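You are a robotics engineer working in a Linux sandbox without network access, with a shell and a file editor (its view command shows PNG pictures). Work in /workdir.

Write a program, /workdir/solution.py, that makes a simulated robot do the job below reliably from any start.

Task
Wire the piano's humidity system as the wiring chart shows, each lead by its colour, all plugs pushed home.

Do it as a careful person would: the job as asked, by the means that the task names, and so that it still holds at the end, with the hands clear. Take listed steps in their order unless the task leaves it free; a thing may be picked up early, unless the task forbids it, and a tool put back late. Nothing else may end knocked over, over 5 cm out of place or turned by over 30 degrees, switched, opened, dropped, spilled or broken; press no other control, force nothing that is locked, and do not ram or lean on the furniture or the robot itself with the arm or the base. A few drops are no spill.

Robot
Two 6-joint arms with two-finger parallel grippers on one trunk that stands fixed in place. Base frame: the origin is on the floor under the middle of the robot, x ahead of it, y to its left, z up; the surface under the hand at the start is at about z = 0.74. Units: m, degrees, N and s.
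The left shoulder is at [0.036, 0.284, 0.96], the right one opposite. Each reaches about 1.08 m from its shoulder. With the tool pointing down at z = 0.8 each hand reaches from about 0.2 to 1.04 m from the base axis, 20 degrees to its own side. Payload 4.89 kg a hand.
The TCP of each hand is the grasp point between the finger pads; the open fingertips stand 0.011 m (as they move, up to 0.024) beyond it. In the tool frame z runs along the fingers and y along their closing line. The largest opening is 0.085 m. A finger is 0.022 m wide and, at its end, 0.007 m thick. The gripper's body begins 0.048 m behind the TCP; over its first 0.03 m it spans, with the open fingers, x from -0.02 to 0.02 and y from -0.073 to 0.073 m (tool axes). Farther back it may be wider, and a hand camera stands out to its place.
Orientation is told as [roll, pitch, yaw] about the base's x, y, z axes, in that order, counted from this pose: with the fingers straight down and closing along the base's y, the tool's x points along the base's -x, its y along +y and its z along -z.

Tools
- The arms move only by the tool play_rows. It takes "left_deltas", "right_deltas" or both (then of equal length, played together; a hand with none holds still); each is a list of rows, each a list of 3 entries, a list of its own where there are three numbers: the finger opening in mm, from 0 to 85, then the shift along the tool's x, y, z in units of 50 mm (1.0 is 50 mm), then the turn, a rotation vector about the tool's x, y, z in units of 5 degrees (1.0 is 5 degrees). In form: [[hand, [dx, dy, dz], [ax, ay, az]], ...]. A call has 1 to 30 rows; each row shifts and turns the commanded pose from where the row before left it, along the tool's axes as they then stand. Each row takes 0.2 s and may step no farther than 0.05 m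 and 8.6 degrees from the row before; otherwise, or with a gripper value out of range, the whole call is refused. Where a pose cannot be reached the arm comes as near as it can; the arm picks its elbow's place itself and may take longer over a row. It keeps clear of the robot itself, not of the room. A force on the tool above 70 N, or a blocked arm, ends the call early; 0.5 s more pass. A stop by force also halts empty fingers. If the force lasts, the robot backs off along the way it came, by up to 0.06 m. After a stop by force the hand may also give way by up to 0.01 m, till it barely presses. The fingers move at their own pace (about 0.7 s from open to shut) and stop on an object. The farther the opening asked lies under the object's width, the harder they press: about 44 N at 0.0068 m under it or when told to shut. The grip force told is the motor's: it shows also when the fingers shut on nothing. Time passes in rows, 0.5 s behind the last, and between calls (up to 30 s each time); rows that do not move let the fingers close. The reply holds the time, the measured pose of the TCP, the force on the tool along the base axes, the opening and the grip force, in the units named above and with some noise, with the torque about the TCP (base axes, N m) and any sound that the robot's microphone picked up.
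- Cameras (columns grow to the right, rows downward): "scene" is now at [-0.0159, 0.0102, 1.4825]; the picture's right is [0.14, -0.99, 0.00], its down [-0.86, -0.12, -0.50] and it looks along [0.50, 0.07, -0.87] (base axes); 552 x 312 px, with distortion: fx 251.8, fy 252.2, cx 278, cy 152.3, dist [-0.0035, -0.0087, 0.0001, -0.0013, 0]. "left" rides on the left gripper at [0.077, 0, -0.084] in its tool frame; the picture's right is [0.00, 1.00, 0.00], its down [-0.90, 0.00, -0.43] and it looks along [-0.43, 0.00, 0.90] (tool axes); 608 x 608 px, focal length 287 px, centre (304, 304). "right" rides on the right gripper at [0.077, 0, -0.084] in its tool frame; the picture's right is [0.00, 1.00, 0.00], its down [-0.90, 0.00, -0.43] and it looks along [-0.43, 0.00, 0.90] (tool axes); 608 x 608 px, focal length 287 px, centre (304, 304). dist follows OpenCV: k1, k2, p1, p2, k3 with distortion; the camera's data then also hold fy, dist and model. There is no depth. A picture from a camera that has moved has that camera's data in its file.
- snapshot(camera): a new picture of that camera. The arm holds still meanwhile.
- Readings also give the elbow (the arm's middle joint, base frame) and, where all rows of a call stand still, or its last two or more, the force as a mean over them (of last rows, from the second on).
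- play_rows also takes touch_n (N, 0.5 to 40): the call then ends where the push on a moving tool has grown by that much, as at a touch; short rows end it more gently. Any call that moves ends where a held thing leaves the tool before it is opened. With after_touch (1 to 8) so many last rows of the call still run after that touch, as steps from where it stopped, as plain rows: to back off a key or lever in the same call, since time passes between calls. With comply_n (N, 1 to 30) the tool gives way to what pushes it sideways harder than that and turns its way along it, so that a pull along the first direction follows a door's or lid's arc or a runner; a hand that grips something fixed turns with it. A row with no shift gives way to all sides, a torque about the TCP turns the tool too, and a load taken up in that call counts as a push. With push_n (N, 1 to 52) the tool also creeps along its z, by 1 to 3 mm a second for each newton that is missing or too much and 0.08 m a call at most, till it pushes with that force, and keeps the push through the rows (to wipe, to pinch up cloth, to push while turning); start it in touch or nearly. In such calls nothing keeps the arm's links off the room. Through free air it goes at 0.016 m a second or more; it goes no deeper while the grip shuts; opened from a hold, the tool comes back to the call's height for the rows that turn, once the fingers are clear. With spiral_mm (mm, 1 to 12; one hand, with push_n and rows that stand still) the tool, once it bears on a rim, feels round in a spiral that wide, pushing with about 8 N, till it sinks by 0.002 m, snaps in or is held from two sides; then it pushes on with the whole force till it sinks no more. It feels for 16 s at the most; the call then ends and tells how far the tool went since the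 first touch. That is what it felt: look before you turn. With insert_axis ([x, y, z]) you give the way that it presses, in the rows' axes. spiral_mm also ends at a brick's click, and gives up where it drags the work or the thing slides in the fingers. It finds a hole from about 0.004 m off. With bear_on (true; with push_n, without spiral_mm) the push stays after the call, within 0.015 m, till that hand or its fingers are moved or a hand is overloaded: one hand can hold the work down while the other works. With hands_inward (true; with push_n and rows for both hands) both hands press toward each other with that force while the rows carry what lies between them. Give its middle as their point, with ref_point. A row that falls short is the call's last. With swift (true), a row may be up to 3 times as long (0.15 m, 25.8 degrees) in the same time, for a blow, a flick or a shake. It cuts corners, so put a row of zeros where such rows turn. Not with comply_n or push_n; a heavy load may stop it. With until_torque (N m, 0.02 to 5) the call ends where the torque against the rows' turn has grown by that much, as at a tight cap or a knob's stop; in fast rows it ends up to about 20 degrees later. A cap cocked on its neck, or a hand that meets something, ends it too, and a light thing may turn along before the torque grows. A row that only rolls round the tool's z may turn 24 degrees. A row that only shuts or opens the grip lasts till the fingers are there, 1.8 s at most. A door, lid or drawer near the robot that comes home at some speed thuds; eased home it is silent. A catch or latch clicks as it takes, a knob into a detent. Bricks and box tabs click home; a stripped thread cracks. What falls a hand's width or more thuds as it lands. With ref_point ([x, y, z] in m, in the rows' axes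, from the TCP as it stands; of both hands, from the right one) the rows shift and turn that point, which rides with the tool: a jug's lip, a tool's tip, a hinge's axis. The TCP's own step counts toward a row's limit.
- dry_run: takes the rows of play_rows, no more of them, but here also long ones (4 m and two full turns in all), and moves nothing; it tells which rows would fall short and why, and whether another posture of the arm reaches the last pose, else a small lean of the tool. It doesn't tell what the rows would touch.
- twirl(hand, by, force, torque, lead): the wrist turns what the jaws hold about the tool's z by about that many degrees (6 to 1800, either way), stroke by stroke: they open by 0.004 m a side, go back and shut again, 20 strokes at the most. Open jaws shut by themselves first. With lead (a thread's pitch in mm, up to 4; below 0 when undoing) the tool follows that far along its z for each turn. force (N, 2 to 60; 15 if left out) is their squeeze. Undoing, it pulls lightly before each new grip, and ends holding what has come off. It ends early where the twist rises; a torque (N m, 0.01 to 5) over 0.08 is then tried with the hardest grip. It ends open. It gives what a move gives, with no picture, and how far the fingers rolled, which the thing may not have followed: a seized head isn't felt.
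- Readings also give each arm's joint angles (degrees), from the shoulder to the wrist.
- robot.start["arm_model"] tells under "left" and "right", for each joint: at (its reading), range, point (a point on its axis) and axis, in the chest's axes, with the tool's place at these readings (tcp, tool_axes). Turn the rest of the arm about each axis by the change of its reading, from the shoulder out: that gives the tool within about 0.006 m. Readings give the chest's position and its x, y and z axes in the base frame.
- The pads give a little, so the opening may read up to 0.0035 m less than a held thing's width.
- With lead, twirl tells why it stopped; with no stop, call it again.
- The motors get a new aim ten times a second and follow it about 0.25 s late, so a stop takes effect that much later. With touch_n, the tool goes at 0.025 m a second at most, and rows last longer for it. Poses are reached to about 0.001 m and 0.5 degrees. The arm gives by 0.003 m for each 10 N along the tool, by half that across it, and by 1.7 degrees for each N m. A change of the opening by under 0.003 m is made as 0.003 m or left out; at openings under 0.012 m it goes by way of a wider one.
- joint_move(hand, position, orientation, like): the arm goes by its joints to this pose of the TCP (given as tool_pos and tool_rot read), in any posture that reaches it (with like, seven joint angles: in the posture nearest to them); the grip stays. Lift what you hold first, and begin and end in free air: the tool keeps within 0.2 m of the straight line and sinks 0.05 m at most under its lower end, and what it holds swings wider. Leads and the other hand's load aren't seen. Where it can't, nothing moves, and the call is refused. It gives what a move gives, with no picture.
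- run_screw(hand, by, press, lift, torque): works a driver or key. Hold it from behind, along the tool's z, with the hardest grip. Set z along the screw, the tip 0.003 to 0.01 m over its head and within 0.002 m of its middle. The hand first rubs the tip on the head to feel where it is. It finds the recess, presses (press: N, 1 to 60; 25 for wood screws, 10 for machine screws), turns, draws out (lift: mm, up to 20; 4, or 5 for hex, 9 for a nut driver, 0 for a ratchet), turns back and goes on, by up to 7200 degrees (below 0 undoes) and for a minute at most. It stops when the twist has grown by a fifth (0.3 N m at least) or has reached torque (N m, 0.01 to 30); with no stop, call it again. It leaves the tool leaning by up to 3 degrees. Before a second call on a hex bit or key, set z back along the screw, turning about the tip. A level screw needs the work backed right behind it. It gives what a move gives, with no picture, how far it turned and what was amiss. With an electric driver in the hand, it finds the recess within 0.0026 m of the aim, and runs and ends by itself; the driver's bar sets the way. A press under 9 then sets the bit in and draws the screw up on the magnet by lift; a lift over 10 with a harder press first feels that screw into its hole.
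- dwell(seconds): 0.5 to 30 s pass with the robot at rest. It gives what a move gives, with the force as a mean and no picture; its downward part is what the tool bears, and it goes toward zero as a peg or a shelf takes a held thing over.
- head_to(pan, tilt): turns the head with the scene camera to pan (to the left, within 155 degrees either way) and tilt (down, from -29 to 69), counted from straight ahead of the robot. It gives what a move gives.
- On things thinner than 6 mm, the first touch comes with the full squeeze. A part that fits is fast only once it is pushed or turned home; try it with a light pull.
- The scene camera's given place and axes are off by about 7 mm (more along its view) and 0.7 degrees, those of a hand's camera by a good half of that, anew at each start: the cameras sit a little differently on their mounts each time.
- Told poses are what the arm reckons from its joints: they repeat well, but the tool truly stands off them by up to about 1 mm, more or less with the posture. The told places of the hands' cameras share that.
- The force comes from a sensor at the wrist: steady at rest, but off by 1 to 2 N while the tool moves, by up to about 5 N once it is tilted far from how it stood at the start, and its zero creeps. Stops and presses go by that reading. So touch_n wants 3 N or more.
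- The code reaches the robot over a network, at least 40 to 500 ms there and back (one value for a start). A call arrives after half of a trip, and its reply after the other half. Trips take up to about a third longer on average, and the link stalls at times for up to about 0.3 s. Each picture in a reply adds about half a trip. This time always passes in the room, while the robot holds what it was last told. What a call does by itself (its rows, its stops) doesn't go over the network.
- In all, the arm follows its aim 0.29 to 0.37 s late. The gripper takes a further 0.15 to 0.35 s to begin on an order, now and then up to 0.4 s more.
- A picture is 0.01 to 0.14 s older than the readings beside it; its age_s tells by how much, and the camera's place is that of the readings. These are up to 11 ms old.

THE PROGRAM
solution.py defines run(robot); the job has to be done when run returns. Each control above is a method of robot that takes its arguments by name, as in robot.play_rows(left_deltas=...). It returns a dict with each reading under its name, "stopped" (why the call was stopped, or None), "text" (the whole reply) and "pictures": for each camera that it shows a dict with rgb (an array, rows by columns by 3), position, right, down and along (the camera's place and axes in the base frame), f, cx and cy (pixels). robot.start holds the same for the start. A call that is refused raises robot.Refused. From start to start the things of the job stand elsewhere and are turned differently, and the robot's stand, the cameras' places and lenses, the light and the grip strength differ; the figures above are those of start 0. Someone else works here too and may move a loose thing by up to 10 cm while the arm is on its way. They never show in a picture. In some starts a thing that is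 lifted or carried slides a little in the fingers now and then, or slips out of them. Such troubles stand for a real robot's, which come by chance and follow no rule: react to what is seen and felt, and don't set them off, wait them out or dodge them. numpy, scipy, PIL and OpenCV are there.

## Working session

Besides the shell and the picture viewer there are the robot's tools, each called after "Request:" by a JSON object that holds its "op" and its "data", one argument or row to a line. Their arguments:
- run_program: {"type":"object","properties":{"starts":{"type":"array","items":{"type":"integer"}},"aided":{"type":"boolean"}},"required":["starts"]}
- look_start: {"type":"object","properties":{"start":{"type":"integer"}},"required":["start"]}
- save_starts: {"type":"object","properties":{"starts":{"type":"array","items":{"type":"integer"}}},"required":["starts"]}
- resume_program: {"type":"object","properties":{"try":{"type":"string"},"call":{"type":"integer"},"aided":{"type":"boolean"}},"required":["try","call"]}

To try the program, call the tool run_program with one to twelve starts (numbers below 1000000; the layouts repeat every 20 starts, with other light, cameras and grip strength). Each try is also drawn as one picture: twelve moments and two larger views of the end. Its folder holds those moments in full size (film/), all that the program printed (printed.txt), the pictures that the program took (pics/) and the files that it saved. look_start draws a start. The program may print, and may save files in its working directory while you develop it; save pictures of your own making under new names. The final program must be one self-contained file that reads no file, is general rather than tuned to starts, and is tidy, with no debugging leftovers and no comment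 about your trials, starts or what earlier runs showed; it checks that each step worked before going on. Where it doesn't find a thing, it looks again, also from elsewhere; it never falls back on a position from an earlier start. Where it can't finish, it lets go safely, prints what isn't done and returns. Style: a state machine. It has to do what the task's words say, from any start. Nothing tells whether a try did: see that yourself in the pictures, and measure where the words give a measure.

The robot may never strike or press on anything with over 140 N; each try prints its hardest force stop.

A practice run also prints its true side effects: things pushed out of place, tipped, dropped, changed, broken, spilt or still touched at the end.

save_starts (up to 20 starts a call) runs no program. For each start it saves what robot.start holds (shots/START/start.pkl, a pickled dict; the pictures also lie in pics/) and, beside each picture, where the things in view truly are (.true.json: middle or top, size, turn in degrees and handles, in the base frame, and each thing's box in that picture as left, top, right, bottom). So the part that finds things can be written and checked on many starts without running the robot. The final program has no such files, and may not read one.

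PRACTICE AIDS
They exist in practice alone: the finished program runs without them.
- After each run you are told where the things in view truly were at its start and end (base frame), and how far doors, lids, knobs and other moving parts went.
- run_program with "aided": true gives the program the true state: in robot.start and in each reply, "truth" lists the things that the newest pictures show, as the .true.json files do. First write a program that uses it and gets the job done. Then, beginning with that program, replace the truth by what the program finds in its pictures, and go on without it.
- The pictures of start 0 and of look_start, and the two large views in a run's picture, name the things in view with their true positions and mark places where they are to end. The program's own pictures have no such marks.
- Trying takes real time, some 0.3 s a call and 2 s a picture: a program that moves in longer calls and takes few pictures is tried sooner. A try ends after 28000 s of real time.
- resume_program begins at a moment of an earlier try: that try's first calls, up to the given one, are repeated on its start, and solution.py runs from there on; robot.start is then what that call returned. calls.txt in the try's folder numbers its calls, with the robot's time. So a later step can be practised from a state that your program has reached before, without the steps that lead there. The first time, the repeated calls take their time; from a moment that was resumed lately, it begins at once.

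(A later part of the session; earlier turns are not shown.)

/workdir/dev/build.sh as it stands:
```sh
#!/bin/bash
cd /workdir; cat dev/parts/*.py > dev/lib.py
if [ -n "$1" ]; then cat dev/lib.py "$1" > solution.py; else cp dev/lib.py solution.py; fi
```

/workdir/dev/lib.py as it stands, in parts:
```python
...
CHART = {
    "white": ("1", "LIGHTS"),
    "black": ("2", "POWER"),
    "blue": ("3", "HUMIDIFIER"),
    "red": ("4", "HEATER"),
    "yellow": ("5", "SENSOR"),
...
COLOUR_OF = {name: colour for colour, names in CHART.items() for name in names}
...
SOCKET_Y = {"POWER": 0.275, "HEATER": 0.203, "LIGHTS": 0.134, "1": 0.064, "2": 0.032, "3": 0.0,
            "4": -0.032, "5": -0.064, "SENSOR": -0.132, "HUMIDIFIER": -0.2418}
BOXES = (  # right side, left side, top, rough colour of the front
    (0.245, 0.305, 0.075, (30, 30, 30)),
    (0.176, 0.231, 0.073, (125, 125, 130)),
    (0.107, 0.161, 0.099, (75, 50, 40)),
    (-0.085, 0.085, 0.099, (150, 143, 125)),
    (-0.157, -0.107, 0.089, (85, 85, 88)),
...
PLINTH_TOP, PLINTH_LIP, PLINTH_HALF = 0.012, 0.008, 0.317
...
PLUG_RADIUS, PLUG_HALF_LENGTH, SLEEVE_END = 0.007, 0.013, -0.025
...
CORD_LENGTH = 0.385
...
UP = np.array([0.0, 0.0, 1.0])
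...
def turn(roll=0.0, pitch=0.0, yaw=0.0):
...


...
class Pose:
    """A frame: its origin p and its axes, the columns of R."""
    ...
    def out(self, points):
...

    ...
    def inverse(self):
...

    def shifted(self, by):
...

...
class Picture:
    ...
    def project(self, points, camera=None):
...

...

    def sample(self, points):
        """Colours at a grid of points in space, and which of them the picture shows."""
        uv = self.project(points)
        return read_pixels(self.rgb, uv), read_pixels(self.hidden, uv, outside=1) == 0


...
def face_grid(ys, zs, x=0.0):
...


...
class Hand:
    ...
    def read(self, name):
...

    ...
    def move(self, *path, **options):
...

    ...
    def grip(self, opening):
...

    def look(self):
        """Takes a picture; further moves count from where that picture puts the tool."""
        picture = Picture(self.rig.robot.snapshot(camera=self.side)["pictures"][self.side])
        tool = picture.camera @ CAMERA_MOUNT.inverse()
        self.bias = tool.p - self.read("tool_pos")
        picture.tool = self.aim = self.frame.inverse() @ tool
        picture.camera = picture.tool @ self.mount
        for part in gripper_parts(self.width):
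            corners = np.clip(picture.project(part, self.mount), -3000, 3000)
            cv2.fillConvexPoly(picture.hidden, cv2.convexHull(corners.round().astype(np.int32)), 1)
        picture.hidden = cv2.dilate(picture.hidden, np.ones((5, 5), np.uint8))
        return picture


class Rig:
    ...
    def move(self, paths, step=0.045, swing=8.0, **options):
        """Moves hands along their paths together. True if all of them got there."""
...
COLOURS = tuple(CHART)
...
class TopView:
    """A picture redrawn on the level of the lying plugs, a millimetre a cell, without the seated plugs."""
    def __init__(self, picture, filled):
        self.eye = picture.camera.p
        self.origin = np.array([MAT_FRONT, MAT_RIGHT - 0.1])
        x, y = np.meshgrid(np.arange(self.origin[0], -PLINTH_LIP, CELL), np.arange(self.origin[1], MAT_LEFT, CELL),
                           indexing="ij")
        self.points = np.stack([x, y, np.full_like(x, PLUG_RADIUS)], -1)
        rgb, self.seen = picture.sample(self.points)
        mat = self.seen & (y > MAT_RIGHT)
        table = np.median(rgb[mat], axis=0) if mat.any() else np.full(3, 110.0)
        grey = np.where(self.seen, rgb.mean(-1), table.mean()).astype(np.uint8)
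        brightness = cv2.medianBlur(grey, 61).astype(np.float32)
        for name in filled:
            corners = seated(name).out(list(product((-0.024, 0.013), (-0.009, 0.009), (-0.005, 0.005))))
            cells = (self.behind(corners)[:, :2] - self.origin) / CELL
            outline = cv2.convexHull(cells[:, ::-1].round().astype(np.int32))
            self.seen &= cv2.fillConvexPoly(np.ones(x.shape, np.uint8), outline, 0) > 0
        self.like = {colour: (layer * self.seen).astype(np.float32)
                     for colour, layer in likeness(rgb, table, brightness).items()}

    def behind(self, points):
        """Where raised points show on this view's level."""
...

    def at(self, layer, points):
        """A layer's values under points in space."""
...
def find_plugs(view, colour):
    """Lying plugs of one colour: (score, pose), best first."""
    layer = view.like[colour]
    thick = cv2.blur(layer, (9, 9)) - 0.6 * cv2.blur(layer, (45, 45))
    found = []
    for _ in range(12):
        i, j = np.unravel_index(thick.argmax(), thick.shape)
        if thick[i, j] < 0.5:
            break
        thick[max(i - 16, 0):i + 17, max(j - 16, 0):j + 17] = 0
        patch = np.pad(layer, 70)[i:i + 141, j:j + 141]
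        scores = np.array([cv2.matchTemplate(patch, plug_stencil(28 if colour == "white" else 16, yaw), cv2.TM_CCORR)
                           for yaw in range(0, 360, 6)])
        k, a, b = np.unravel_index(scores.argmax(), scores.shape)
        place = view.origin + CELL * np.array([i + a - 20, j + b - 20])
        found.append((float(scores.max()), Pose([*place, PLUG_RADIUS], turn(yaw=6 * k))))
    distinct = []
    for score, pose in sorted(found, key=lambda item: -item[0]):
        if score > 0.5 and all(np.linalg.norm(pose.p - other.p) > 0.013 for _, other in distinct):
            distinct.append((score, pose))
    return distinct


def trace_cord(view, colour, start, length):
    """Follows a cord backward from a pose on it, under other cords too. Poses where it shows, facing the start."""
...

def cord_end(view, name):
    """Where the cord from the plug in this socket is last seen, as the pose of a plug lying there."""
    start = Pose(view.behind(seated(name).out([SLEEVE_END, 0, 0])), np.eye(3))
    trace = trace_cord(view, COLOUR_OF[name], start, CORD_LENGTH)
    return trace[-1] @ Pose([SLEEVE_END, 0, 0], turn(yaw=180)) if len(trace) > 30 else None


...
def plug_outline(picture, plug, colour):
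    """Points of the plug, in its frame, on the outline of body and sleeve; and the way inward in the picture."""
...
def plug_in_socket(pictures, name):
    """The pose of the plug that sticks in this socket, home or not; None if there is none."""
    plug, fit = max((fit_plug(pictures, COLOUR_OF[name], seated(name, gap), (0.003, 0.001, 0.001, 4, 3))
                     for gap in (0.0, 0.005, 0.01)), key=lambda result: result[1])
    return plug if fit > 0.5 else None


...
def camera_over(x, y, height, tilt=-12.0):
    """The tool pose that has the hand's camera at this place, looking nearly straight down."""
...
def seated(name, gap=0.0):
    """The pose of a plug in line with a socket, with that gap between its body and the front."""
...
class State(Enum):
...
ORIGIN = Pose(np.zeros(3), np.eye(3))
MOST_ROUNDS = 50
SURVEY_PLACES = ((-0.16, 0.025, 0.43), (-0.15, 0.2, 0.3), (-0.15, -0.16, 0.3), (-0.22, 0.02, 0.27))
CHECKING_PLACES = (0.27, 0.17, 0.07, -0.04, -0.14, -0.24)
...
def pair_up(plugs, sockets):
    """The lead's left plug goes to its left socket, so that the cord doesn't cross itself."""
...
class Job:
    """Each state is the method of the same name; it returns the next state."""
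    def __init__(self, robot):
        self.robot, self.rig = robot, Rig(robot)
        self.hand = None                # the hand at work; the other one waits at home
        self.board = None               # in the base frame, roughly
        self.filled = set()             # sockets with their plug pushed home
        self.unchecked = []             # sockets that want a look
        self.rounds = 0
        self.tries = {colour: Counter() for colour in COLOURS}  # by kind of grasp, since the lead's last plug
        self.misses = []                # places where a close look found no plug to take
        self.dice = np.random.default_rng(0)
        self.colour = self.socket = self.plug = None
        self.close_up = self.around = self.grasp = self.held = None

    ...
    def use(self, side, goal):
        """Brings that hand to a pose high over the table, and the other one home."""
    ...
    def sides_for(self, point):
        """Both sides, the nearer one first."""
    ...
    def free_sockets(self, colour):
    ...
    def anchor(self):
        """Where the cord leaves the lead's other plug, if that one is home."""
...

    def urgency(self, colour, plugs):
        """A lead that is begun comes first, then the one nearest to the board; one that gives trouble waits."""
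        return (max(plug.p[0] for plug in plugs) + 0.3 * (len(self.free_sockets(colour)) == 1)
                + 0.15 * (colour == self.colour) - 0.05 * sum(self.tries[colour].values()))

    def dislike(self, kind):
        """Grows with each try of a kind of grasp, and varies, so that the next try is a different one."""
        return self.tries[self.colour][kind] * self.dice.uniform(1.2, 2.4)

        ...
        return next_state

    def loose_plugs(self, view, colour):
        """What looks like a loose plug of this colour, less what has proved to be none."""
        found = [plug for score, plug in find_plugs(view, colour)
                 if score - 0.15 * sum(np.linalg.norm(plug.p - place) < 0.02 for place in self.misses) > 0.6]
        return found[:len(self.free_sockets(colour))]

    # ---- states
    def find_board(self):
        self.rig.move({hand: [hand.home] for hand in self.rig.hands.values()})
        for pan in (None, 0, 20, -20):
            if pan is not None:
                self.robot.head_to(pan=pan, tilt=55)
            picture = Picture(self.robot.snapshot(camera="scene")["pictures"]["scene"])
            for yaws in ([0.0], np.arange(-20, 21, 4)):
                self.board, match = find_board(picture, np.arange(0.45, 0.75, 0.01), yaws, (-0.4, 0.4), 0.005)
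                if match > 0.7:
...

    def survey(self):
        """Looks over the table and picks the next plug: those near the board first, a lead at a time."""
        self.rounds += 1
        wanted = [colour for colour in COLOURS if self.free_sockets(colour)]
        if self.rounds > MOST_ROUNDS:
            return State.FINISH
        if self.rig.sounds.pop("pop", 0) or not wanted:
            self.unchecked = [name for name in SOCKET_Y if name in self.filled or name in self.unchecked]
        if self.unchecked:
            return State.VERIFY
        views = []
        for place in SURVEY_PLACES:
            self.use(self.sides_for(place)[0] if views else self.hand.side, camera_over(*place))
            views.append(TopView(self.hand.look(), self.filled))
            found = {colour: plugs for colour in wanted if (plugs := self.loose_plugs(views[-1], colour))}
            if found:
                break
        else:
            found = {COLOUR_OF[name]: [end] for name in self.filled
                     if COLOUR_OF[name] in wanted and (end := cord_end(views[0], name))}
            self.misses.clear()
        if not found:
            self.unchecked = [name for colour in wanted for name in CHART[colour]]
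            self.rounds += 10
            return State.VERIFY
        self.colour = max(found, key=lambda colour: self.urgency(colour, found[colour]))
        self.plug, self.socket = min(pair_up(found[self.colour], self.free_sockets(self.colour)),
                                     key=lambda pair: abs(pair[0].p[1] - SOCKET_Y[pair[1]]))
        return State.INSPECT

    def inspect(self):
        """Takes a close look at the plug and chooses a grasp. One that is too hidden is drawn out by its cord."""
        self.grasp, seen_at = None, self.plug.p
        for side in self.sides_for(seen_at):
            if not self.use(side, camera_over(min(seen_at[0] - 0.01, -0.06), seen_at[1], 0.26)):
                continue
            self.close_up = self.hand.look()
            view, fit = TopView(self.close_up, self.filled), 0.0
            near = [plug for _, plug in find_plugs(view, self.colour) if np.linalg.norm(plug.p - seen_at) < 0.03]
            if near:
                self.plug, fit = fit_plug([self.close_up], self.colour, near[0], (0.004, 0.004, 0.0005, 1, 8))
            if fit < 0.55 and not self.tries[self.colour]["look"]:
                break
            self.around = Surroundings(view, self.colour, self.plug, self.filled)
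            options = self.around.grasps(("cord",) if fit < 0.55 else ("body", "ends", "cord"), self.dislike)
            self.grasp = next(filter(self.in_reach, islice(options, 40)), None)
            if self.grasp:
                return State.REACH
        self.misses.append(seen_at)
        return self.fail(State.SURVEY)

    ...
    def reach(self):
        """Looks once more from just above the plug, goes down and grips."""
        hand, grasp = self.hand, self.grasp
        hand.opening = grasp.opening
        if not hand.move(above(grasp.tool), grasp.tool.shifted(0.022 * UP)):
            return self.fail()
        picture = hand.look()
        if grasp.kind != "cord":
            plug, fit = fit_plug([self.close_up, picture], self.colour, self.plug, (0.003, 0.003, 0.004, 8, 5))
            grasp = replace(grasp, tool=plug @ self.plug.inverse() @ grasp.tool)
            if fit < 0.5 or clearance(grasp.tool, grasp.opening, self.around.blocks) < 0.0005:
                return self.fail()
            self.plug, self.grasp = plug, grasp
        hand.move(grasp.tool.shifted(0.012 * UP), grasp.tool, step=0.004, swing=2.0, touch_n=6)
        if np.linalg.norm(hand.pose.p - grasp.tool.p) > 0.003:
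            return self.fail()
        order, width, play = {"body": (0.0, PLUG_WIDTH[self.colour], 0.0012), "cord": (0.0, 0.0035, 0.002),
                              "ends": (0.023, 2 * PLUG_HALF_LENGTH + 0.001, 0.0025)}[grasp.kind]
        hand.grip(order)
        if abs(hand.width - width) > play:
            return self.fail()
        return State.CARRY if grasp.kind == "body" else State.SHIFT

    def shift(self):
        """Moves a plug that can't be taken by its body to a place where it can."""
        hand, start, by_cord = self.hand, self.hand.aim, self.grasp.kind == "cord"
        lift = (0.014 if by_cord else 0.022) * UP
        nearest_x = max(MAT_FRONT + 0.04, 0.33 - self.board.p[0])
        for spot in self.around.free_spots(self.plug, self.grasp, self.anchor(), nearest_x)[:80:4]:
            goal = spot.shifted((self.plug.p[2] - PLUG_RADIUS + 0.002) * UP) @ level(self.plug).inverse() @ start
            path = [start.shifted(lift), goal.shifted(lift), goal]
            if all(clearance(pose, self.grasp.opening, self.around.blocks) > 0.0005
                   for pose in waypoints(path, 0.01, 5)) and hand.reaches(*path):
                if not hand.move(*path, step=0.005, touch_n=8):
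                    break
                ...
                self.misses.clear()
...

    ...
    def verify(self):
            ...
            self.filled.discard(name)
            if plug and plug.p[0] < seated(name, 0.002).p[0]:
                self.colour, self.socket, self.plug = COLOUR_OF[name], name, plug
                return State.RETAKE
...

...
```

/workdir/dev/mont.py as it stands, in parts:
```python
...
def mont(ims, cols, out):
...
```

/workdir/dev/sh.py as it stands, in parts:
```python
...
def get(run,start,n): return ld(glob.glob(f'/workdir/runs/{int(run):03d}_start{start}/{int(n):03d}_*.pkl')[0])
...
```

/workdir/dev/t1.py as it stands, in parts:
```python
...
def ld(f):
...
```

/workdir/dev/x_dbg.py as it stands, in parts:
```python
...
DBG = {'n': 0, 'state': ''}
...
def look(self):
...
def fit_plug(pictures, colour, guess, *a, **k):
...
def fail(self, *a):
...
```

```bash
cd /workdir/dev; cat > t13.py <<'EOF'
from sh import *
# verify fits: overlay
outs=[]
for a in sys.argv[1:]:
    r,s,name=a.split(':'); fs=sorted(glob.glob(f'/workdir/runs/{int(r):03d}_start{s}/*verify*.pkl'))[-6:]
    ps=[ld(f) for f in fs]; ps.sort(key=lambda p:abs(p.camera.p[1]-SOCKET_Y[name])); ps=ps[:2]
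    P=plug_in_socket(ps,name); print(a,((P.p-seated(name).p)*1000).round(1))
    for p in ps:
        c=p.project(seated(name).out([-0.004,0,0])); w=38; S=380; k=S/(2*w)
        im=cv2.resize(cv2.getRectSubPix(p.rgb,(2*w,2*w),tuple(map(float,c))),(S,S),interpolation=cv2.INTER_CUBIC)
        im=np.ascontiguousarray((255*(np.clip(im,0,255)/255)**0.6).astype(np.uint8))
        for pose,col in ((seated(name),(0,255,0)),(P,(255,0,255))):
            pts,_=plug_outline(p,pose,COLOUR_OF[name])
            for q in p.project(pose.out(pts)): cv2.circle(im,tuple(((q-c+w)*k).astype(int).tolist()),1,col,-1)
        outs.append(np.ascontiguousarray(im[::-1,::-1]))
mont(outs,4,'/workdir/v/m.png')
EOF
python t13.py 15:26:POWER 15:26:4 15:20:POWER 15:20:2
```

```text
15:26:POWER [2.  0.2 0.3]
15:26:4 [-1.6  0.9 -0.5]
15:20:POWER [ 1.8 -0.4  0.2]
15:20:2 [0.1 0.4 0.1]
```

View /workdir/v/m.png

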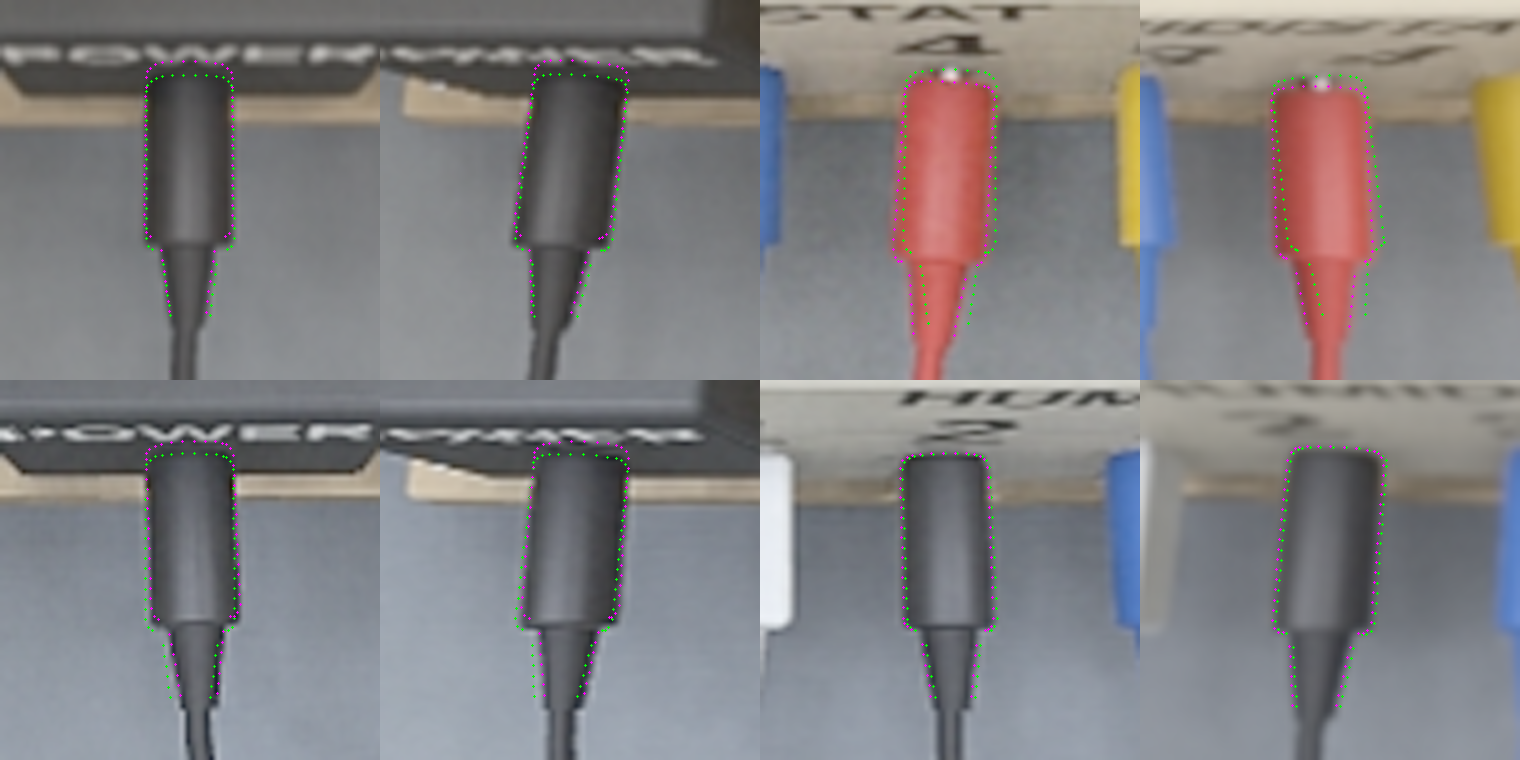

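```bash
cd /workdir; ls runs/015_start26/*.pkl | sed 's/.*\///; s/.pkl//' | tail -n +76 | tr '\n' ' '; python dev/tv.py 2 1.0 15:26:47 15:26:72 15:26:80 15:26:83 15:26:103 15:26:end
```

```text
076_survey_black 077_survey_black 078_inspect_black 079_reach_black 080_survey_black 081_survey_black 082_survey_black 083_survey_black 084_inspect_black 085_survey_black 086_survey_black 087_survey_black 088_survey_black 089_inspect_black 090_reach_black 091_survey_black 092_survey_black 093_survey_black 094_survey_black 095_inspect_black 096_inspect_black 097_survey_black 098_survey_black 099_survey_black 100_survey_black 101_inspect_black 102_reach_black 103_survey_black 104_inspect_black 105_reach_black 106_carry_black 107_insert_black 108_verify_black 109_verify_black 110_verify_black 111_verify_black 112_verify_black 113_verify_black 
```

View /workdir/v/m.png

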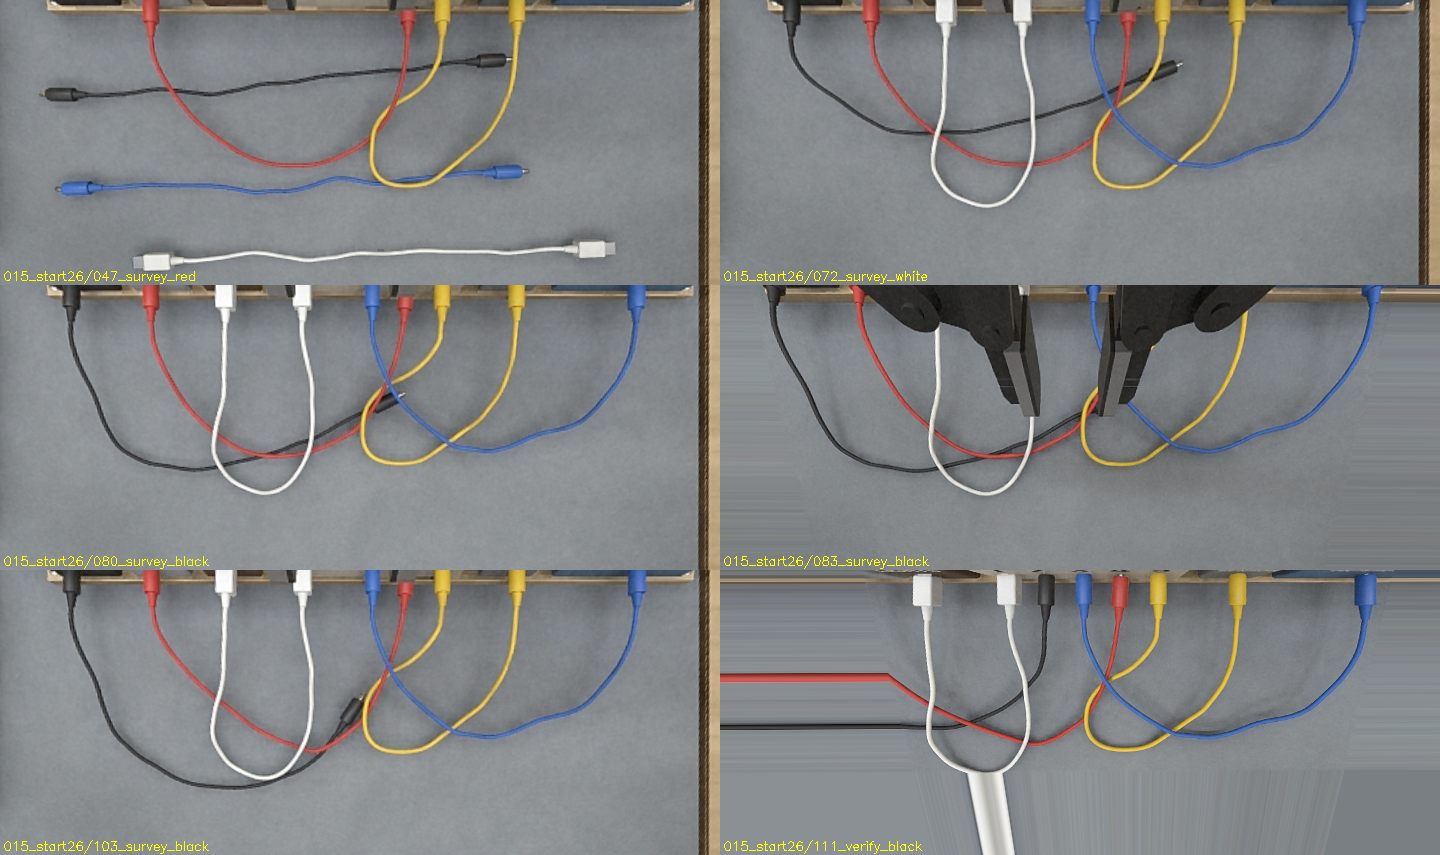

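```bash
cd /workdir; cat > dev/ed.py <<'EOF'
P='/workdir/dev/parts/'
import glob
def sub(f,a,b):
    f=glob.glob(P+f+'*')[0]; s=open(f).read(); assert s.count(a)==1,(f,a,s.count(a)); open(f,'w').write(s.replace(a,b))
def between(f,a,b,new):
    f=glob.glob(P+f+'*')[0]; s=open(f).read(); i=s.index(a); j=s.index(b,i) if b else len(s); open(f,'w').write(s[:i]+new+s[j:])
EOF
cd dev; python - <<'EOF'
from ed import *
sub('10','''    def sample(self, points):''','''    def hide(self, corners, camera=None):
        """Marks what lies within these corners, and two pixels round it, as not to be looked at."""
        pixels = np.clip(self.project(corners, camera), -3000, 3000).round().astype(np.int32)
        cv2.fillConvexPoly(self.hidden, cv2.convexHull(pixels), 1)
        cv2.polylines(self.hidden, [cv2.convexHull(pixels)], True, 1, thickness=4)

    def sample(self, points):''')
sub('15','''            corners = np.clip(picture.project(part, self.mount), -3000, 3000)
            cv2.fillConvexPoly(picture.hidden, cv2.convexHull(corners.round().astype(np.int32)), 1)
        picture.hidden = cv2.dilate(picture.hidden, np.ones((5, 5), np.uint8))
''','''            picture.hide(part, self.mount)
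''')
sub('35','''    plug, fit = max((fit_plug(pictures, COLOUR_OF[name]''','''    if name == "POWER":  # black before black: the lettering would pass for the plug's front edge
        for picture in pictures:
            picture.hide(face_grid(BOXES[0][:2], (PLINTH_TOP, BOXES[0][2])).reshape(-1, 3))
    plug, fit = max((fit_plug(pictures, COLOUR_OF[name]''')
EOF
./build.sh dev/x_dbg.py; cat > t14.py <<'EOF'
from sh import *
res={n:[] for n in SOCKET_Y}
for D in sorted(glob.glob('/workdir/runs/01[45]_start*')):
    fs=sorted(glob.glob(D+'/*verify*.pkl'))[-6:]
    if len(fs)<6 or D.endswith('014_start2'): continue
    ps=[ld(f) for f in fs]
    for name in sys.argv[1:]:
        own=sorted(ps,key=lambda p:abs(p.camera.p[1]-SOCKET_Y[name]))[:2]
        P=plug_in_socket(own,name); res[name].append(None if P is None else round((P.p[0]+0.013)*1000,1))
for n,v in res.items():
    if v: print(n,*v)
EOF
python t14.py POWER HEATER LIGHTS 1 2 3 4 5 SENSOR HUMIDIFIER
```

```text
POWER 1.0 0.4 0.2 1.3 1.0 0.5 0.6 0.2 0.7 0.5 0.5 -1.2 0.5 -0.2 -0.5 0.4 0.8
HEATER 0.6 -0.2 0.2 1.0 -0.4 -0.0 -0.2 -0.0 0.1 0.5 0.4 0.4 0.4 -0.5 0.2 0.3 -0.2
LIGHTS 0.9 0.8 0.9 1.0 -0.0 0.4 0.8 0.4 0.1 0.5 -0.8 0.5 0.6 0.2 0.3 -0.7 0.9
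1 0.8 -0.0 0.3 0.3 -0.9 0.2 0.3 0.5 0.5 0.3 0.5 0.3 0.3 0.2 0.4 0.6 -0.3
2 0.2 0.5 1.0 0.7 0.3 -0.9 0.5 0.3 -0.1 0.1 0.3 0.3 0.4 0.2 -0.1 -0.1 0.4
3 0.6 0.5 0.3 0.8 -0.2 -0.8 -0.3 0.4 -0.9 0.4 -0.1 -0.1 -0.3 0.2 -0.6 0.5 -0.0
4 0.5 0.5 0.8 0.7 0.5 -0.1 0.4 -0.2 0.0 0.3 0.2 0.2 0.4 0.3 -0.1 -1.6 0.5
5 0.4 0.8 0.2 0.4 0.1 0.2 0.5 0.2 0.6 -0.1 0.1 0.3 0.2 0.5 -0.3 0.9 -0.3
SENSOR 0.3 0.5 0.3 0.5 0.7 0.1 0.8 0.4 0.6 0.5 0.2 0.4 0.4 0.5 0.4 0.9 0.1
HUMIDIFIER 1.0 0.2 0.8 -1.6 0.8 0.4 -0.1 0.8 0.7 -0.8 0.6 0.7 -1.4 0.7 0.8 0.1 -0.2
```

```bash
cd /workdir/dev; python - <<'EOF'
from ed import *
sub('30','''        for name in filled:
            corners =''','''        self.sleeves = [(COLOUR_OF[name], self.behind(seated(name).out([-0.037, 0, 0]))) for name in filled]
        for name in filled:
            corners =''')
sub('30','''    distinct = []
    for score, pose in sorted(found, key=lambda item: -item[0]):
        if score > 0.5 and all(np.linalg.norm(pose.p - other.p) > 0.013 for _, other in distinct):
            distinct.append((score, pose))
    return distinct
''','''    distinct, taken = [], [place for own, place in view.sleeves if own == colour]
    for score, pose in sorted(found, key=lambda item: -item[0]):
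        if score > 0.5 and all(np.linalg.norm(pose.p - place) > 0.014 for place in taken):
            distinct.append((score, pose))
            taken.append(pose.p)
    return distinct
''')
between('30','def cord_end(',None,'''def cord_ends(view, colour):
    """Where a cord is last seen, followed from its seated plug or else both ways from where it shows best.
    Told as the poses of plugs lying there."""
    starts = [Pose(place, np.eye(3)) for own, place in view.sleeves if own == colour]
    if not starts:
        place = view.points.reshape(-1, 3)[cv2.blur(view.like[colour], (41, 5)).argmax()]
        starts = [Pose(place, turn(yaw=yaw)) for yaw in (90, -90)]
    traces = [trace_cord(view, colour, start, CORD_LENGTH) for start in starts]
    return [trace[-1] @ Pose([SLEEVE_END, 0, 0], turn(yaw=180)) for trace in traces if len(trace) > 20]
''')
between('50','    def survey(self):','    def inspect(self):','''    def survey(self):
        """Looks over the table and picks the next plug."""
        self.rounds += 1
        if self.rounds > MOST_ROUNDS:
            return State.FINISH
        wanted = [colour for colour in COLOURS if self.free_sockets(colour)]
        if self.rig.sounds.pop("pop", 0) or not wanted:
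            self.unchecked = [name for name in SOCKET_Y if name in self.filled or name in self.unchecked]
        if self.unchecked:
            return State.VERIFY
        begun = [colour for colour in wanted if len(self.free_sockets(colour)) == 1 and self.trouble(colour) < 6]
        found = self.search(begun) or self.search(wanted)
        if not found:
            self.unchecked = [name for colour in wanted for name in CHART[colour]]
            self.rounds += 10
            return State.VERIFY
        self.colour = max(found, key=lambda colour: max(plug.p[0] for plug in found[colour])
                          + 0.15 * (colour == self.colour) - 0.05 * self.trouble(colour))
        self.plug, self.socket = min(pair_up(found[self.colour], self.free_sockets(self.colour)),
                                     key=lambda pair: abs(pair[0].p[1] - SOCKET_Y[pair[1]]))
        return State.INSPECT

''')
between('50','    def urgency(','    def dislike(','''    def trouble(self, colour):
        return sum(self.tries[colour].values())

''')
sub('50','''    # ---- states
''','''    def search(self, colours):
        """Loose plugs by colour, from the first place that shows any; failing that, where their cords end."""
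        views = []
        for place in SURVEY_PLACES if colours else ():
            self.use(self.sides_for(place)[0] if views else self.hand.side, camera_over(*place))
            views.append(TopView(self.hand.look(), self.filled))
            found = {colour: plugs for colour in colours if (plugs := self.loose_plugs(views[-1], colour))}
            if found:
                return found
        return {colour: ends for colour in colours if (ends := cord_ends(views[0], colour))}

    # ---- states
''')
sub('50','''            grasp = replace(grasp, tool=plug @ self.plug.inverse() @ grasp.tool)
''','''            sink = 0.0015 if grasp.kind == "body" else 0.0
            grasp = replace(grasp, tool=(plug @ self.plug.inverse() @ grasp.tool).shifted(-sink * UP))
''')
sub('50','"cord": (0.0, 0.0035, 0.002)','"cord": (0.0, 0.004, 0.0025)')
sub('50','step=0.005, touch_n=8)','step=0.005, touch_n=7)')
sub('50','''            if plug and plug.p[0] < seated(name, 0.002).p[0]:
''','''            if plug and plug.p[0] < seated(name, GAP_ALLOWED[min(self.retaken[name], 2)]).p[0]:
                self.retaken[name] += 1
''')
sub('50','''        self.rounds = 0
''','''        self.retaken = Counter()        # how often the plug in a socket was pushed again
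        self.rounds = 0
''')
sub('50','''MOST_ROUNDS = 50
''','''MOST_ROUNDS = 70
GAP_ALLOWED = (0.0005, 0.001, 0.002)  # before a seated plug's body; pushed again, the measure gets more doubt
''')
EOF
./build.sh dev/x_dbg.py; cat > t15.py <<'EOF'
from sh import *
for a in sys.argv[1:]:
    r,s,n,c=a.split(':'); p=get(r,s,n); v=TopView(p,p.d['filled'])
    f=lambda P:'(%.0f %.0f y%.0f)'%(P.p[0]*1000,P.p[1]*1000,P.yaw)
    print(a,'plugs',[(round(q,2),f(P)) for q,P in find_plugs(v,c)],'ends',[f(P) for P in cord_ends(v,c)])
EOF
python t15.py 15:26:72:black 15:26:80:black 15:26:83:black 15:26:47:black 15:26:47:blue 15:26:47:white 15:26:52:black 15:22:9:red 15:22:9:yellow 15:23:72:black
```

```text
15:26:72:black plugs [(0.61, '(-60 -75 y-72)')] ends ['(-61 -64 y-66)']
15:26:80:black plugs [] ends ['(-107 -9 y-60)']
15:26:83:black plugs [(0.54, '(-49 311 y-168)'), (0.52, '(-147 257 y-150)'), (0.5, '(-96 280 y-144)')] ends ['(-116 7 y-60)']
15:26:47:black plugs [(0.91, '(-84 310 y90)'), (0.7, '(-51 -120 y-90)')] ends ['(-48 -97 y-78)']
15:26:47:blue plugs [(0.98, '(-162 -137 y-90)'), (0.97, '(-178 295 y90)')] ends ['(-160 -114 y-84)']
15:26:47:white plugs [(0.98, '(-239 -221 y-90)'), (0.98, '(-253 214 y96)')] ends ['(-252 188 y96)']
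15:26:52:black plugs [(0.56, '(-61 -74 y-72)')] ends ['(-62 -65 y-66)']
15:22:9:red plugs [(0.99, '(-109 314 y96)'), (0.98, '(-42 -114 y-84)')] ends ['(-42 -92 y-72)']
15:22:9:yellow plugs [(0.99, '(-66 -236 y-96)'), (0.97, '(-29 194 y84)')] ends ['(-39 92 y84)']
15:23:72:black plugs [(0.6, '(-156 -68 y72)'), (0.58, '(-161 -84 y-102)')] ends ['(-158 -73 y-96)']
```

```bash
cd /workdir/dev; python - <<'EOF'
from ed import *
sub('50','''            view, fit = TopView(self.close_up, self.filled), 0.0
            near = [plug for _, plug in find_plugs(view, self.colour) if np.linalg.norm(plug.p - seen_at) < 0.03]
            if near:
                self.plug, fit = fit_plug([self.close_up], self.colour, near[0], (0.004, 0.004, 0.0005, 1, 8))
''','''            view = TopView(self.close_up, self.filled)
            fits = [fit_plug([self.close_up], self.colour, plug, (0.004, 0.004, 0.0005, 1, 8))
                    for _, plug in find_plugs(view, self.colour) if np.linalg.norm(plug.p - seen_at) < 0.035]
            self.plug, fit = max(fits, key=lambda result: result[1], default=(self.plug, 0.0))
''')
EOF
cat x_dbg.py > x_drop.py; cat >> x_drop.py <<'EOF'

_carry = Job.carry
DROPPED = set()
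def carry(self):
    hand, tool = self.hand, self.hand.aim
    rng = np.random.default_rng(int(abs(self.plug.p[1]) * 1e6))
    if self.socket in DROPPED or (self.colour != 'white' and rng.random() < 0.4): return _carry(self)
    DROPPED.add(self.socket); DBG['state'] = 'carry'
    held = tool.inverse() @ self.plug
    stage = seated(self.socket, 0.08) @ held.inverse()
    path = [tool.shifted(0.075 * UP), stage.shifted(0.04 * UP), stage, seated(self.socket, 0.02) @ held.inverse()]
    k = int(rng.integers(1, 5))
    hand.move(*path[:k], step=0.02, **({'touch_n': 7} if self.anchor() is not None else {}))
    hand.grip(0.024); hand.grip(0.0)
    print('   DROP', self.colour, self.socket, k)
    return self.fail(State.PUT_BACK)
Job.carry = carry
EOF
./build.sh dev/x_drop.py; cd ..; python -c "import solution"
```

```text
(no output)
```

Request:
{"op": "run_program", "data": {
  "starts": [108,109,110,111,112,113],
  "aided": true
}}

```text
start 108: the program ran to its end; ended at 1023 s after 475 calls; force stops 0; side effects: none; picture: runs/016_start108/film.png
truly, at the start (base frame, m): black lead middle [0.379, 0.192, 0.743]; black plug middle [0.352, 0.404, 0.747], turned 7.0 degrees; black plug middle [0.405, -0.021, 0.747], turned -173.0 degrees; red lead middle [0.465, 0.148, 0.743]; red plug middle [0.467, 0.362, 0.747], turned 0.0 degrees; red plug middle [0.465, -0.066, 0.747], turned 180.0 degrees; white lead middle [0.339, 0.082, 0.743]; white plug middle [0.33, 0.297, 0.747], turned 3.0 degrees; white plug middle [0.349, -0.133, 0.747], turned -177.0 degrees; yellow lead middle [0.532, 0.161, 0.743]; yellow plug middle [0.519, 0.377, 0.747], turned 3.0 degrees; yellow plug middle [0.545, -0.054, 0.747], turned -177.0 degrees; blue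 lead middle [0.43, 0.069, 0.743]; blue plug middle [0.441, 0.282, 0.747], turned -3.0 degrees; blue plug middle [0.42, -0.145, 0.747], turned 177.0 degrees; felt buffer middle [0.662, 0.5, 0.749], turned -90.0 degrees
truly, at the end (base frame, m): black lead middle [0.475, 0.259, 0.76]; black plug middle [0.57, 0.38, 0.782], turned -90.0 degrees; black plug middle [0.57, 0.137, 0.781], turned -90.0 degrees; red lead middle [0.476, 0.177, 0.761]; red plug middle [0.571, 0.308, 0.782], turned -90.0 degrees; red plug middle [0.57, 0.073, 0.782], turned -90.0 degrees; white lead middle [0.461, 0.21, 0.761]; white plug middle [0.572, 0.239, 0.782], turned -90.0 degrees; white plug middle [0.572, 0.169, 0.782], turned -90.0 degrees; yellow lead middle [0.466, 0.036, 0.761]; yellow plug middle [0.572, 0.041, 0.782], turned -90.0 degrees; yellow plug middle [0.573, -0.027, 0.782], turned -90.0 degrees; blue lead middle [0.474, -0.015, 0.768]; blue plug middle [0.571, 0.105, 0.781], turned 90.0 degrees; blue plug middle [0.571, -0.137, 0.783], turned 90.0 degrees; key brush middle [0.375, -0.585, 0.77], turned -70.0 degrees
filled 10 rounds 29 sounds {'snap': 0, 'heard': 13, 'thud': 3} fails {'carry:yellow:body': 1, 'carry:red:body': 2, 'carry:blue:body': 2, 'carry:black:body': 1, 'carry:white:body': 2, 'shift:white:cord': 2, 'push:white:body': 1, 'push:red:body': 1}

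start 109: the program ran to its end; ended at 1178 s after 579 calls; force stops 0; side effects: none; picture: runs/016_start109/film.png
truly, at the start (base frame, m): black lead middle [0.447, 0.054, 0.743]; black plug middle [0.446, 0.267, 0.747], turned 0.0 degrees; black plug middle [0.445, -0.16, 0.747], turned 180.0 degrees; red lead middle [0.518, 0.068, 0.743]; red plug middle [0.514, 0.281, 0.747], turned 1.0 degrees; red plug middle [0.523, -0.146, 0.747], turned -179.0 degrees; white lead middle [0.39, 0.103, 0.743]; white plug middle [0.392, 0.319, 0.747], turned -1.0 degrees; white plug middle [0.387, -0.112, 0.747], turned 179.0 degrees; yellow lead middle [0.553, 0.066, 0.743]; yellow plug middle [0.546, 0.282, 0.747], turned 2.0 degrees; yellow plug middle [0.559, -0.15, 0.747], turned -178.0 degrees; blue lead middle [0.589, 0.096, 0.743]; blue plug middle [0.588, 0.31, 0.747], turned 0.0 degrees; blue plug middle [0.59, -0.117, 0.747], turned -180.0 degrees; pedal box cover middle [0.532, 0.495, 0.768], turned 0.0 degrees
truly, at the end (base frame, m): black lead middle [0.526, 0.194, 0.76]; black plug middle [0.62, 0.088, 0.781], turned -91.0 degrees; red lead middle [0.537, 0.118, 0.761]; red plug middle [0.62, 0.257, 0.782], turned -86.0 degrees; red plug middle [0.621, 0.023, 0.782], turned -90.0 degrees; white lead middle [0.51, 0.158, 0.762]; white plug middle [0.622, 0.189, 0.782], turned -90.0 degrees; white plug middle [0.622, 0.119, 0.782], turned -91.0 degrees; yellow lead middle [0.534, -0.006, 0.764]; yellow plug middle [0.623, -0.008, 0.782], turned -91.0 degrees; yellow plug middle [0.623, -0.077, 0.782], turned -89.0 degrees; blue lead middle [0.533, -0.044, 0.761]; blue plug middle [0.621, 0.055, 0.782], turned -92.0 degrees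; blue plug middle [0.62, -0.186, 0.782], turned -91.0 degrees; key brush middle [0.425, -0.635, 0.77], turned -70.0 degrees; polish bottle middle [0.425, -0.47, 0.799], turned -90.0 degrees
filled 10 rounds 37 sounds {'snap': 1, 'heard': 12} fails {'carry:blue:body': 2, 'reach:blue:body': 1, 'carry:yellow:body': 1, 'shift:yellow:cord': 1, 'carry:red:body': 2, 'carry:black:body': 1, 'carry:white:body': 2, 'push:white:body': 1, 'shift:white:cord': 1}

start 110: the program ran to its end; ended at 963 s after 443 calls; force stops 0; side effects: none; picture: runs/016_start110/film.png
truly, at the start (base frame, m): black lead middle [0.371, -0.006, 0.743]; black plug middle [0.384, 0.207, 0.747], turned -5.0 degrees; black plug middle [0.378, -0.219, 0.747], turned -172.0 degrees; red lead middle [0.436, 0.004, 0.743]; red plug middle [0.438, 0.218, 0.747], turned 0.0 degrees; red plug middle [0.435, -0.209, 0.747], turned 180.0 degrees; white lead middle [0.299, -0.065, 0.743]; white plug middle [0.296, 0.15, 0.747], turned 1.0 degrees; white plug middle [0.301, -0.281, 0.747], turned -179.0 degrees; yellow lead middle [0.49, -0.065, 0.743]; yellow plug middle [0.496, 0.151, 0.747], turned -1.0 degrees; yellow plug middle [0.485, -0.281, 0.747], turned 179.0 degrees; blue lead middle [0.341, -0.115, 0.743]; blue plug middle [0.359, 0.097, 0.747], turned -12.0 degrees; blue plug middle [0.334, -0.328, 0.747], turned 176.0 degrees; felt buffer middle [0.612, 0.3, 0.749], turned -90.0 degrees
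truly, at the end (base frame, m): black lead middle [0.425, 0.057, 0.761]; black plug middle [0.521, 0.18, 0.782], turned -90.0 degrees; black plug middle [0.52, -0.063, 0.782], turned -90.0 degrees; red lead middle [0.424, -0.017, 0.76]; red plug middle [0.521, 0.108, 0.782], turned -89.0 degrees; red plug middle [0.521, -0.127, 0.782], turned -89.0 degrees; white lead middle [0.412, 0.005, 0.762]; white plug middle [0.522, 0.039, 0.782], turned -90.0 degrees; white plug middle [0.522, -0.031, 0.782], turned -90.0 degrees; yellow lead middle [0.42, -0.167, 0.761]; yellow plug middle [0.523, -0.159, 0.782], turned 92.0 degrees; yellow plug middle [0.522, -0.227, 0.782], turned -89.0 degrees; blue lead middle [0.423, -0.217, 0.766]; blue plug middle [0.521, -0.095, 0.782], turned -90.0 degrees; blue plug middle [0.521, -0.337, 0.782], turned -90.0 degrees; polish bottle middle [0.325, -0.62, 0.799], turned -90.0 degrees
filled 10 rounds 27 sounds {'heard': 13, 'thud': 3, 'snap': 1} fails {'carry:yellow:body': 2, 'carry:red:body': 2, 'inspect:black:None': 1, 'carry:black:body': 1, 'carry:blue:body': 1, 'carry:white:body': 2}

start 111: the program ran to its end; ended at 911 s after 504 calls; force stops 0; side effects: none; picture: runs/016_start111/film.png
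truly, at the start (base frame, m): black lead middle [0.323, -0.153, 0.744]; black plug middle [0.319, 0.06, 0.747], turned -2.0 degrees; black plug middle [0.32, -0.367, 0.747], turned -180.0 degrees; red lead middle [0.472, -0.173, 0.743]; red plug middle [0.458, 0.036, 0.747], turned -11.0 degrees; red plug middle [0.506, -0.381, 0.747], turned -179.0 degrees; white lead middle [0.344, 0.014, 0.743]; white plug middle [0.393, 0.223, 0.747], turned -11.0 degrees; white plug middle [0.284, -0.192, 0.747], turned 169.0 degrees; yellow lead middle [0.469, -0.059, 0.744]; yellow plug middle [0.49, 0.156, 0.747], turned -5.0 degrees; yellow plug middle [0.441, -0.273, 0.747], turned 174.0 degrees; blue lead middle [0.417, -0.096, 0.743]; blue plug middle [0.437, 0.117, 0.747], turned -7.0 degrees; blue plug middle [0.395, -0.309, 0.747], turned 174.0 degrees; wiring chart middle [0.799, 0.016, 0.873], turned -90.0 degrees
truly, at the end (base frame, m): black lead middle [0.426, 0.064, 0.764]; black plug middle [0.52, 0.179, 0.782], turned -88.0 degrees; black plug middle [0.521, -0.063, 0.782], turned -90.0 degrees; red lead middle [0.443, -0.04, 0.764]; red plug middle [0.521, 0.108, 0.782], turned -90.0 degrees; red plug middle [0.521, -0.127, 0.782], turned -89.0 degrees; white lead middle [0.417, 0.003, 0.759]; white plug middle [0.522, 0.039, 0.782], turned -91.0 degrees; white plug middle [0.523, -0.031, 0.782], turned -90.0 degrees; yellow lead middle [0.41, -0.183, 0.762]; yellow plug middle [0.523, -0.159, 0.782], turned -91.0 degrees; yellow plug middle [0.523, -0.227, 0.782], turned -90.0 degrees; blue lead middle [0.427, -0.208, 0.762]; blue plug middle [0.52, -0.095, 0.783], turned -89.0 degrees; blue plug middle [0.521, -0.337, 0.782], turned -90.0 degrees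; polish bottle middle [0.325, -0.62, 0.799], turned -90.0 degrees
filled 10 rounds 31 sounds {'snap': 0, 'heard': 10} fails {'carry:red:body': 1, 'carry:yellow:body': 2, 'carry:blue:body': 1, 'carry:white:body': 2, 'carry:black:body': 2, 'shift:black:cord': 4, 'reach:black:ends': 1, 'push:red:body': 1, 'push:white:body': 1}

start 112: the program ran to its end; ended at 910 s after 445 calls; force stops 0; side effects: none; picture: runs/016_start112/film.png
truly, at the start (base frame, m): black lead middle [0.381, 0.132, 0.743]; black plug middle [0.382, 0.346, 0.747], turned 0.0 degrees; black plug middle [0.378, -0.081, 0.747], turned 180.0 degrees; red lead middle [0.548, -0.016, 0.743]; red plug middle [0.539, 0.198, 0.747], turned 3.0 degrees; red plug middle [0.56, -0.229, 0.747], turned -177.0 degrees; white lead middle [0.337, 0.091, 0.743]; white plug middle [0.342, 0.306, 0.747], turned -1.0 degrees; white plug middle [0.331, -0.125, 0.747], turned 179.0 degrees; yellow lead middle [0.526, 0.117, 0.743]; yellow plug middle [0.512, 0.333, 0.747], turned 4.0 degrees; yellow plug middle [0.541, -0.098, 0.747], turned -176.0 degrees; blue lead middle [0.447, -0.019, 0.743]; blue plug middle [0.414, 0.193, 0.747], turned 9.0 degrees; blue plug middle [0.479, -0.23, 0.747], turned -171.0 degrees; wiring chart middle [0.856, -0.025, 0.873], turned -92.0 degrees
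truly, at the end (base frame, m): black lead middle [0.475, 0.208, 0.762]; black plug middle [0.571, 0.33, 0.782], turned -90.0 degrees; black plug middle [0.57, 0.087, 0.782], turned -90.0 degrees; red lead middle [0.474, 0.137, 0.759]; red plug middle [0.571, 0.258, 0.782], turned -90.0 degrees; red plug middle [0.571, 0.023, 0.782], turned -90.0 degrees; white lead middle [0.46, 0.158, 0.761]; white plug middle [0.572, 0.189, 0.782], turned -90.0 degrees; white plug middle [0.572, 0.119, 0.782], turned -90.0 degrees; yellow lead middle [0.46, -0.034, 0.761]; yellow plug middle [0.573, -0.009, 0.782], turned -90.0 degrees; yellow plug middle [0.573, -0.077, 0.782], turned -90.0 degrees; blue lead middle [0.475, -0.067, 0.76]; blue plug middle [0.57, 0.055, 0.782], turned -91.0 degrees; blue plug middle [0.571, -0.187, 0.782], turned -90.0 degrees; key brush middle [0.375, -0.635, 0.77], turned -70.0 degrees
filled 10 rounds 28 sounds {'heard': 12, 'thud': 2, 'snap': 1} fails {'carry:red:body': 1, 'carry:yellow:body': 1, 'carry:blue:body': 2, 'reach:blue:body': 2, 'carry:black:body': 2, 'carry:white:body': 2}

start 113: the program ran to its end; ended at 866 s after 484 calls; force stops 0; side effects: none; picture: runs/016_start113/film.png
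truly, at the start (base frame, m): black lead middle [0.33, -0.056, 0.743]; black plug middle [0.318, 0.158, 0.747], turned 3.0 degrees; black plug middle [0.34, -0.269, 0.747], turned -177.0 degrees; red lead middle [0.438, 0.021, 0.744]; red plug middle [0.42, 0.232, 0.747], turned 0.0 degrees; red plug middle [0.511, -0.175, 0.747], turned -146.0 degrees; white lead middle [0.314, -0.15, 0.743]; white plug middle [0.314, 0.065, 0.747], turned 0.0 degrees; white plug middle [0.314, -0.366, 0.747], turned 180.0 degrees; yellow lead middle [0.481, -0.085, 0.743]; yellow plug middle [0.502, 0.129, 0.747], turned -6.0 degrees; yellow plug middle [0.5, -0.296, 0.747], turned -163.0 degrees; blue lead middle [0.425, -0.176, 0.743]; blue plug middle [0.387, 0.034, 0.747], turned 10.0 degrees; blue plug middle [0.464, -0.386, 0.747], turned -167.0 degrees; felt buffer middle [0.612, 0.3, 0.749], turned -90.0 degrees
truly, at the end (base frame, m): black lead middle [0.426, 0.059, 0.761]; black plug middle [0.521, 0.18, 0.782], turned -90.0 degrees; black plug middle [0.52, -0.063, 0.781], turned -89.0 degrees; red lead middle [0.426, -0.003, 0.76]; red plug middle [0.52, 0.108, 0.782], turned -90.0 degrees; red plug middle [0.521, -0.127, 0.782], turned 90.0 degrees; white lead middle [0.41, 0.008, 0.762]; white plug middle [0.522, 0.039, 0.782], turned -91.0 degrees; white plug middle [0.522, -0.031, 0.782], turned -90.0 degrees; yellow lead middle [0.426, -0.155, 0.762]; yellow plug middle [0.522, -0.159, 0.782], turned -91.0 degrees; yellow plug middle [0.523, -0.227, 0.782], turned -90.0 degrees; blue lead middle [0.434, -0.196, 0.759]; blue plug middle [0.521, -0.095, 0.782], turned -91.0 degrees; blue plug middle [0.521, -0.337, 0.782], turned -91.0 degrees; polish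 bottle middle [0.325, -0.62, 0.799], turned -90.0 degrees
filled 10 rounds 30 sounds {'heard': 14, 'thud': 4, 'snap': 0} fails {'carry:red:body': 2, 'shift:yellow:cord': 1, 'carry:yellow:body': 2, 'carry:blue:body': 1, 'push:red:body': 2, 'shift:red:cord': 2, 'carry:black:body': 1, 'shift:black:cord': 1, 'carry:white:body': 2}
```

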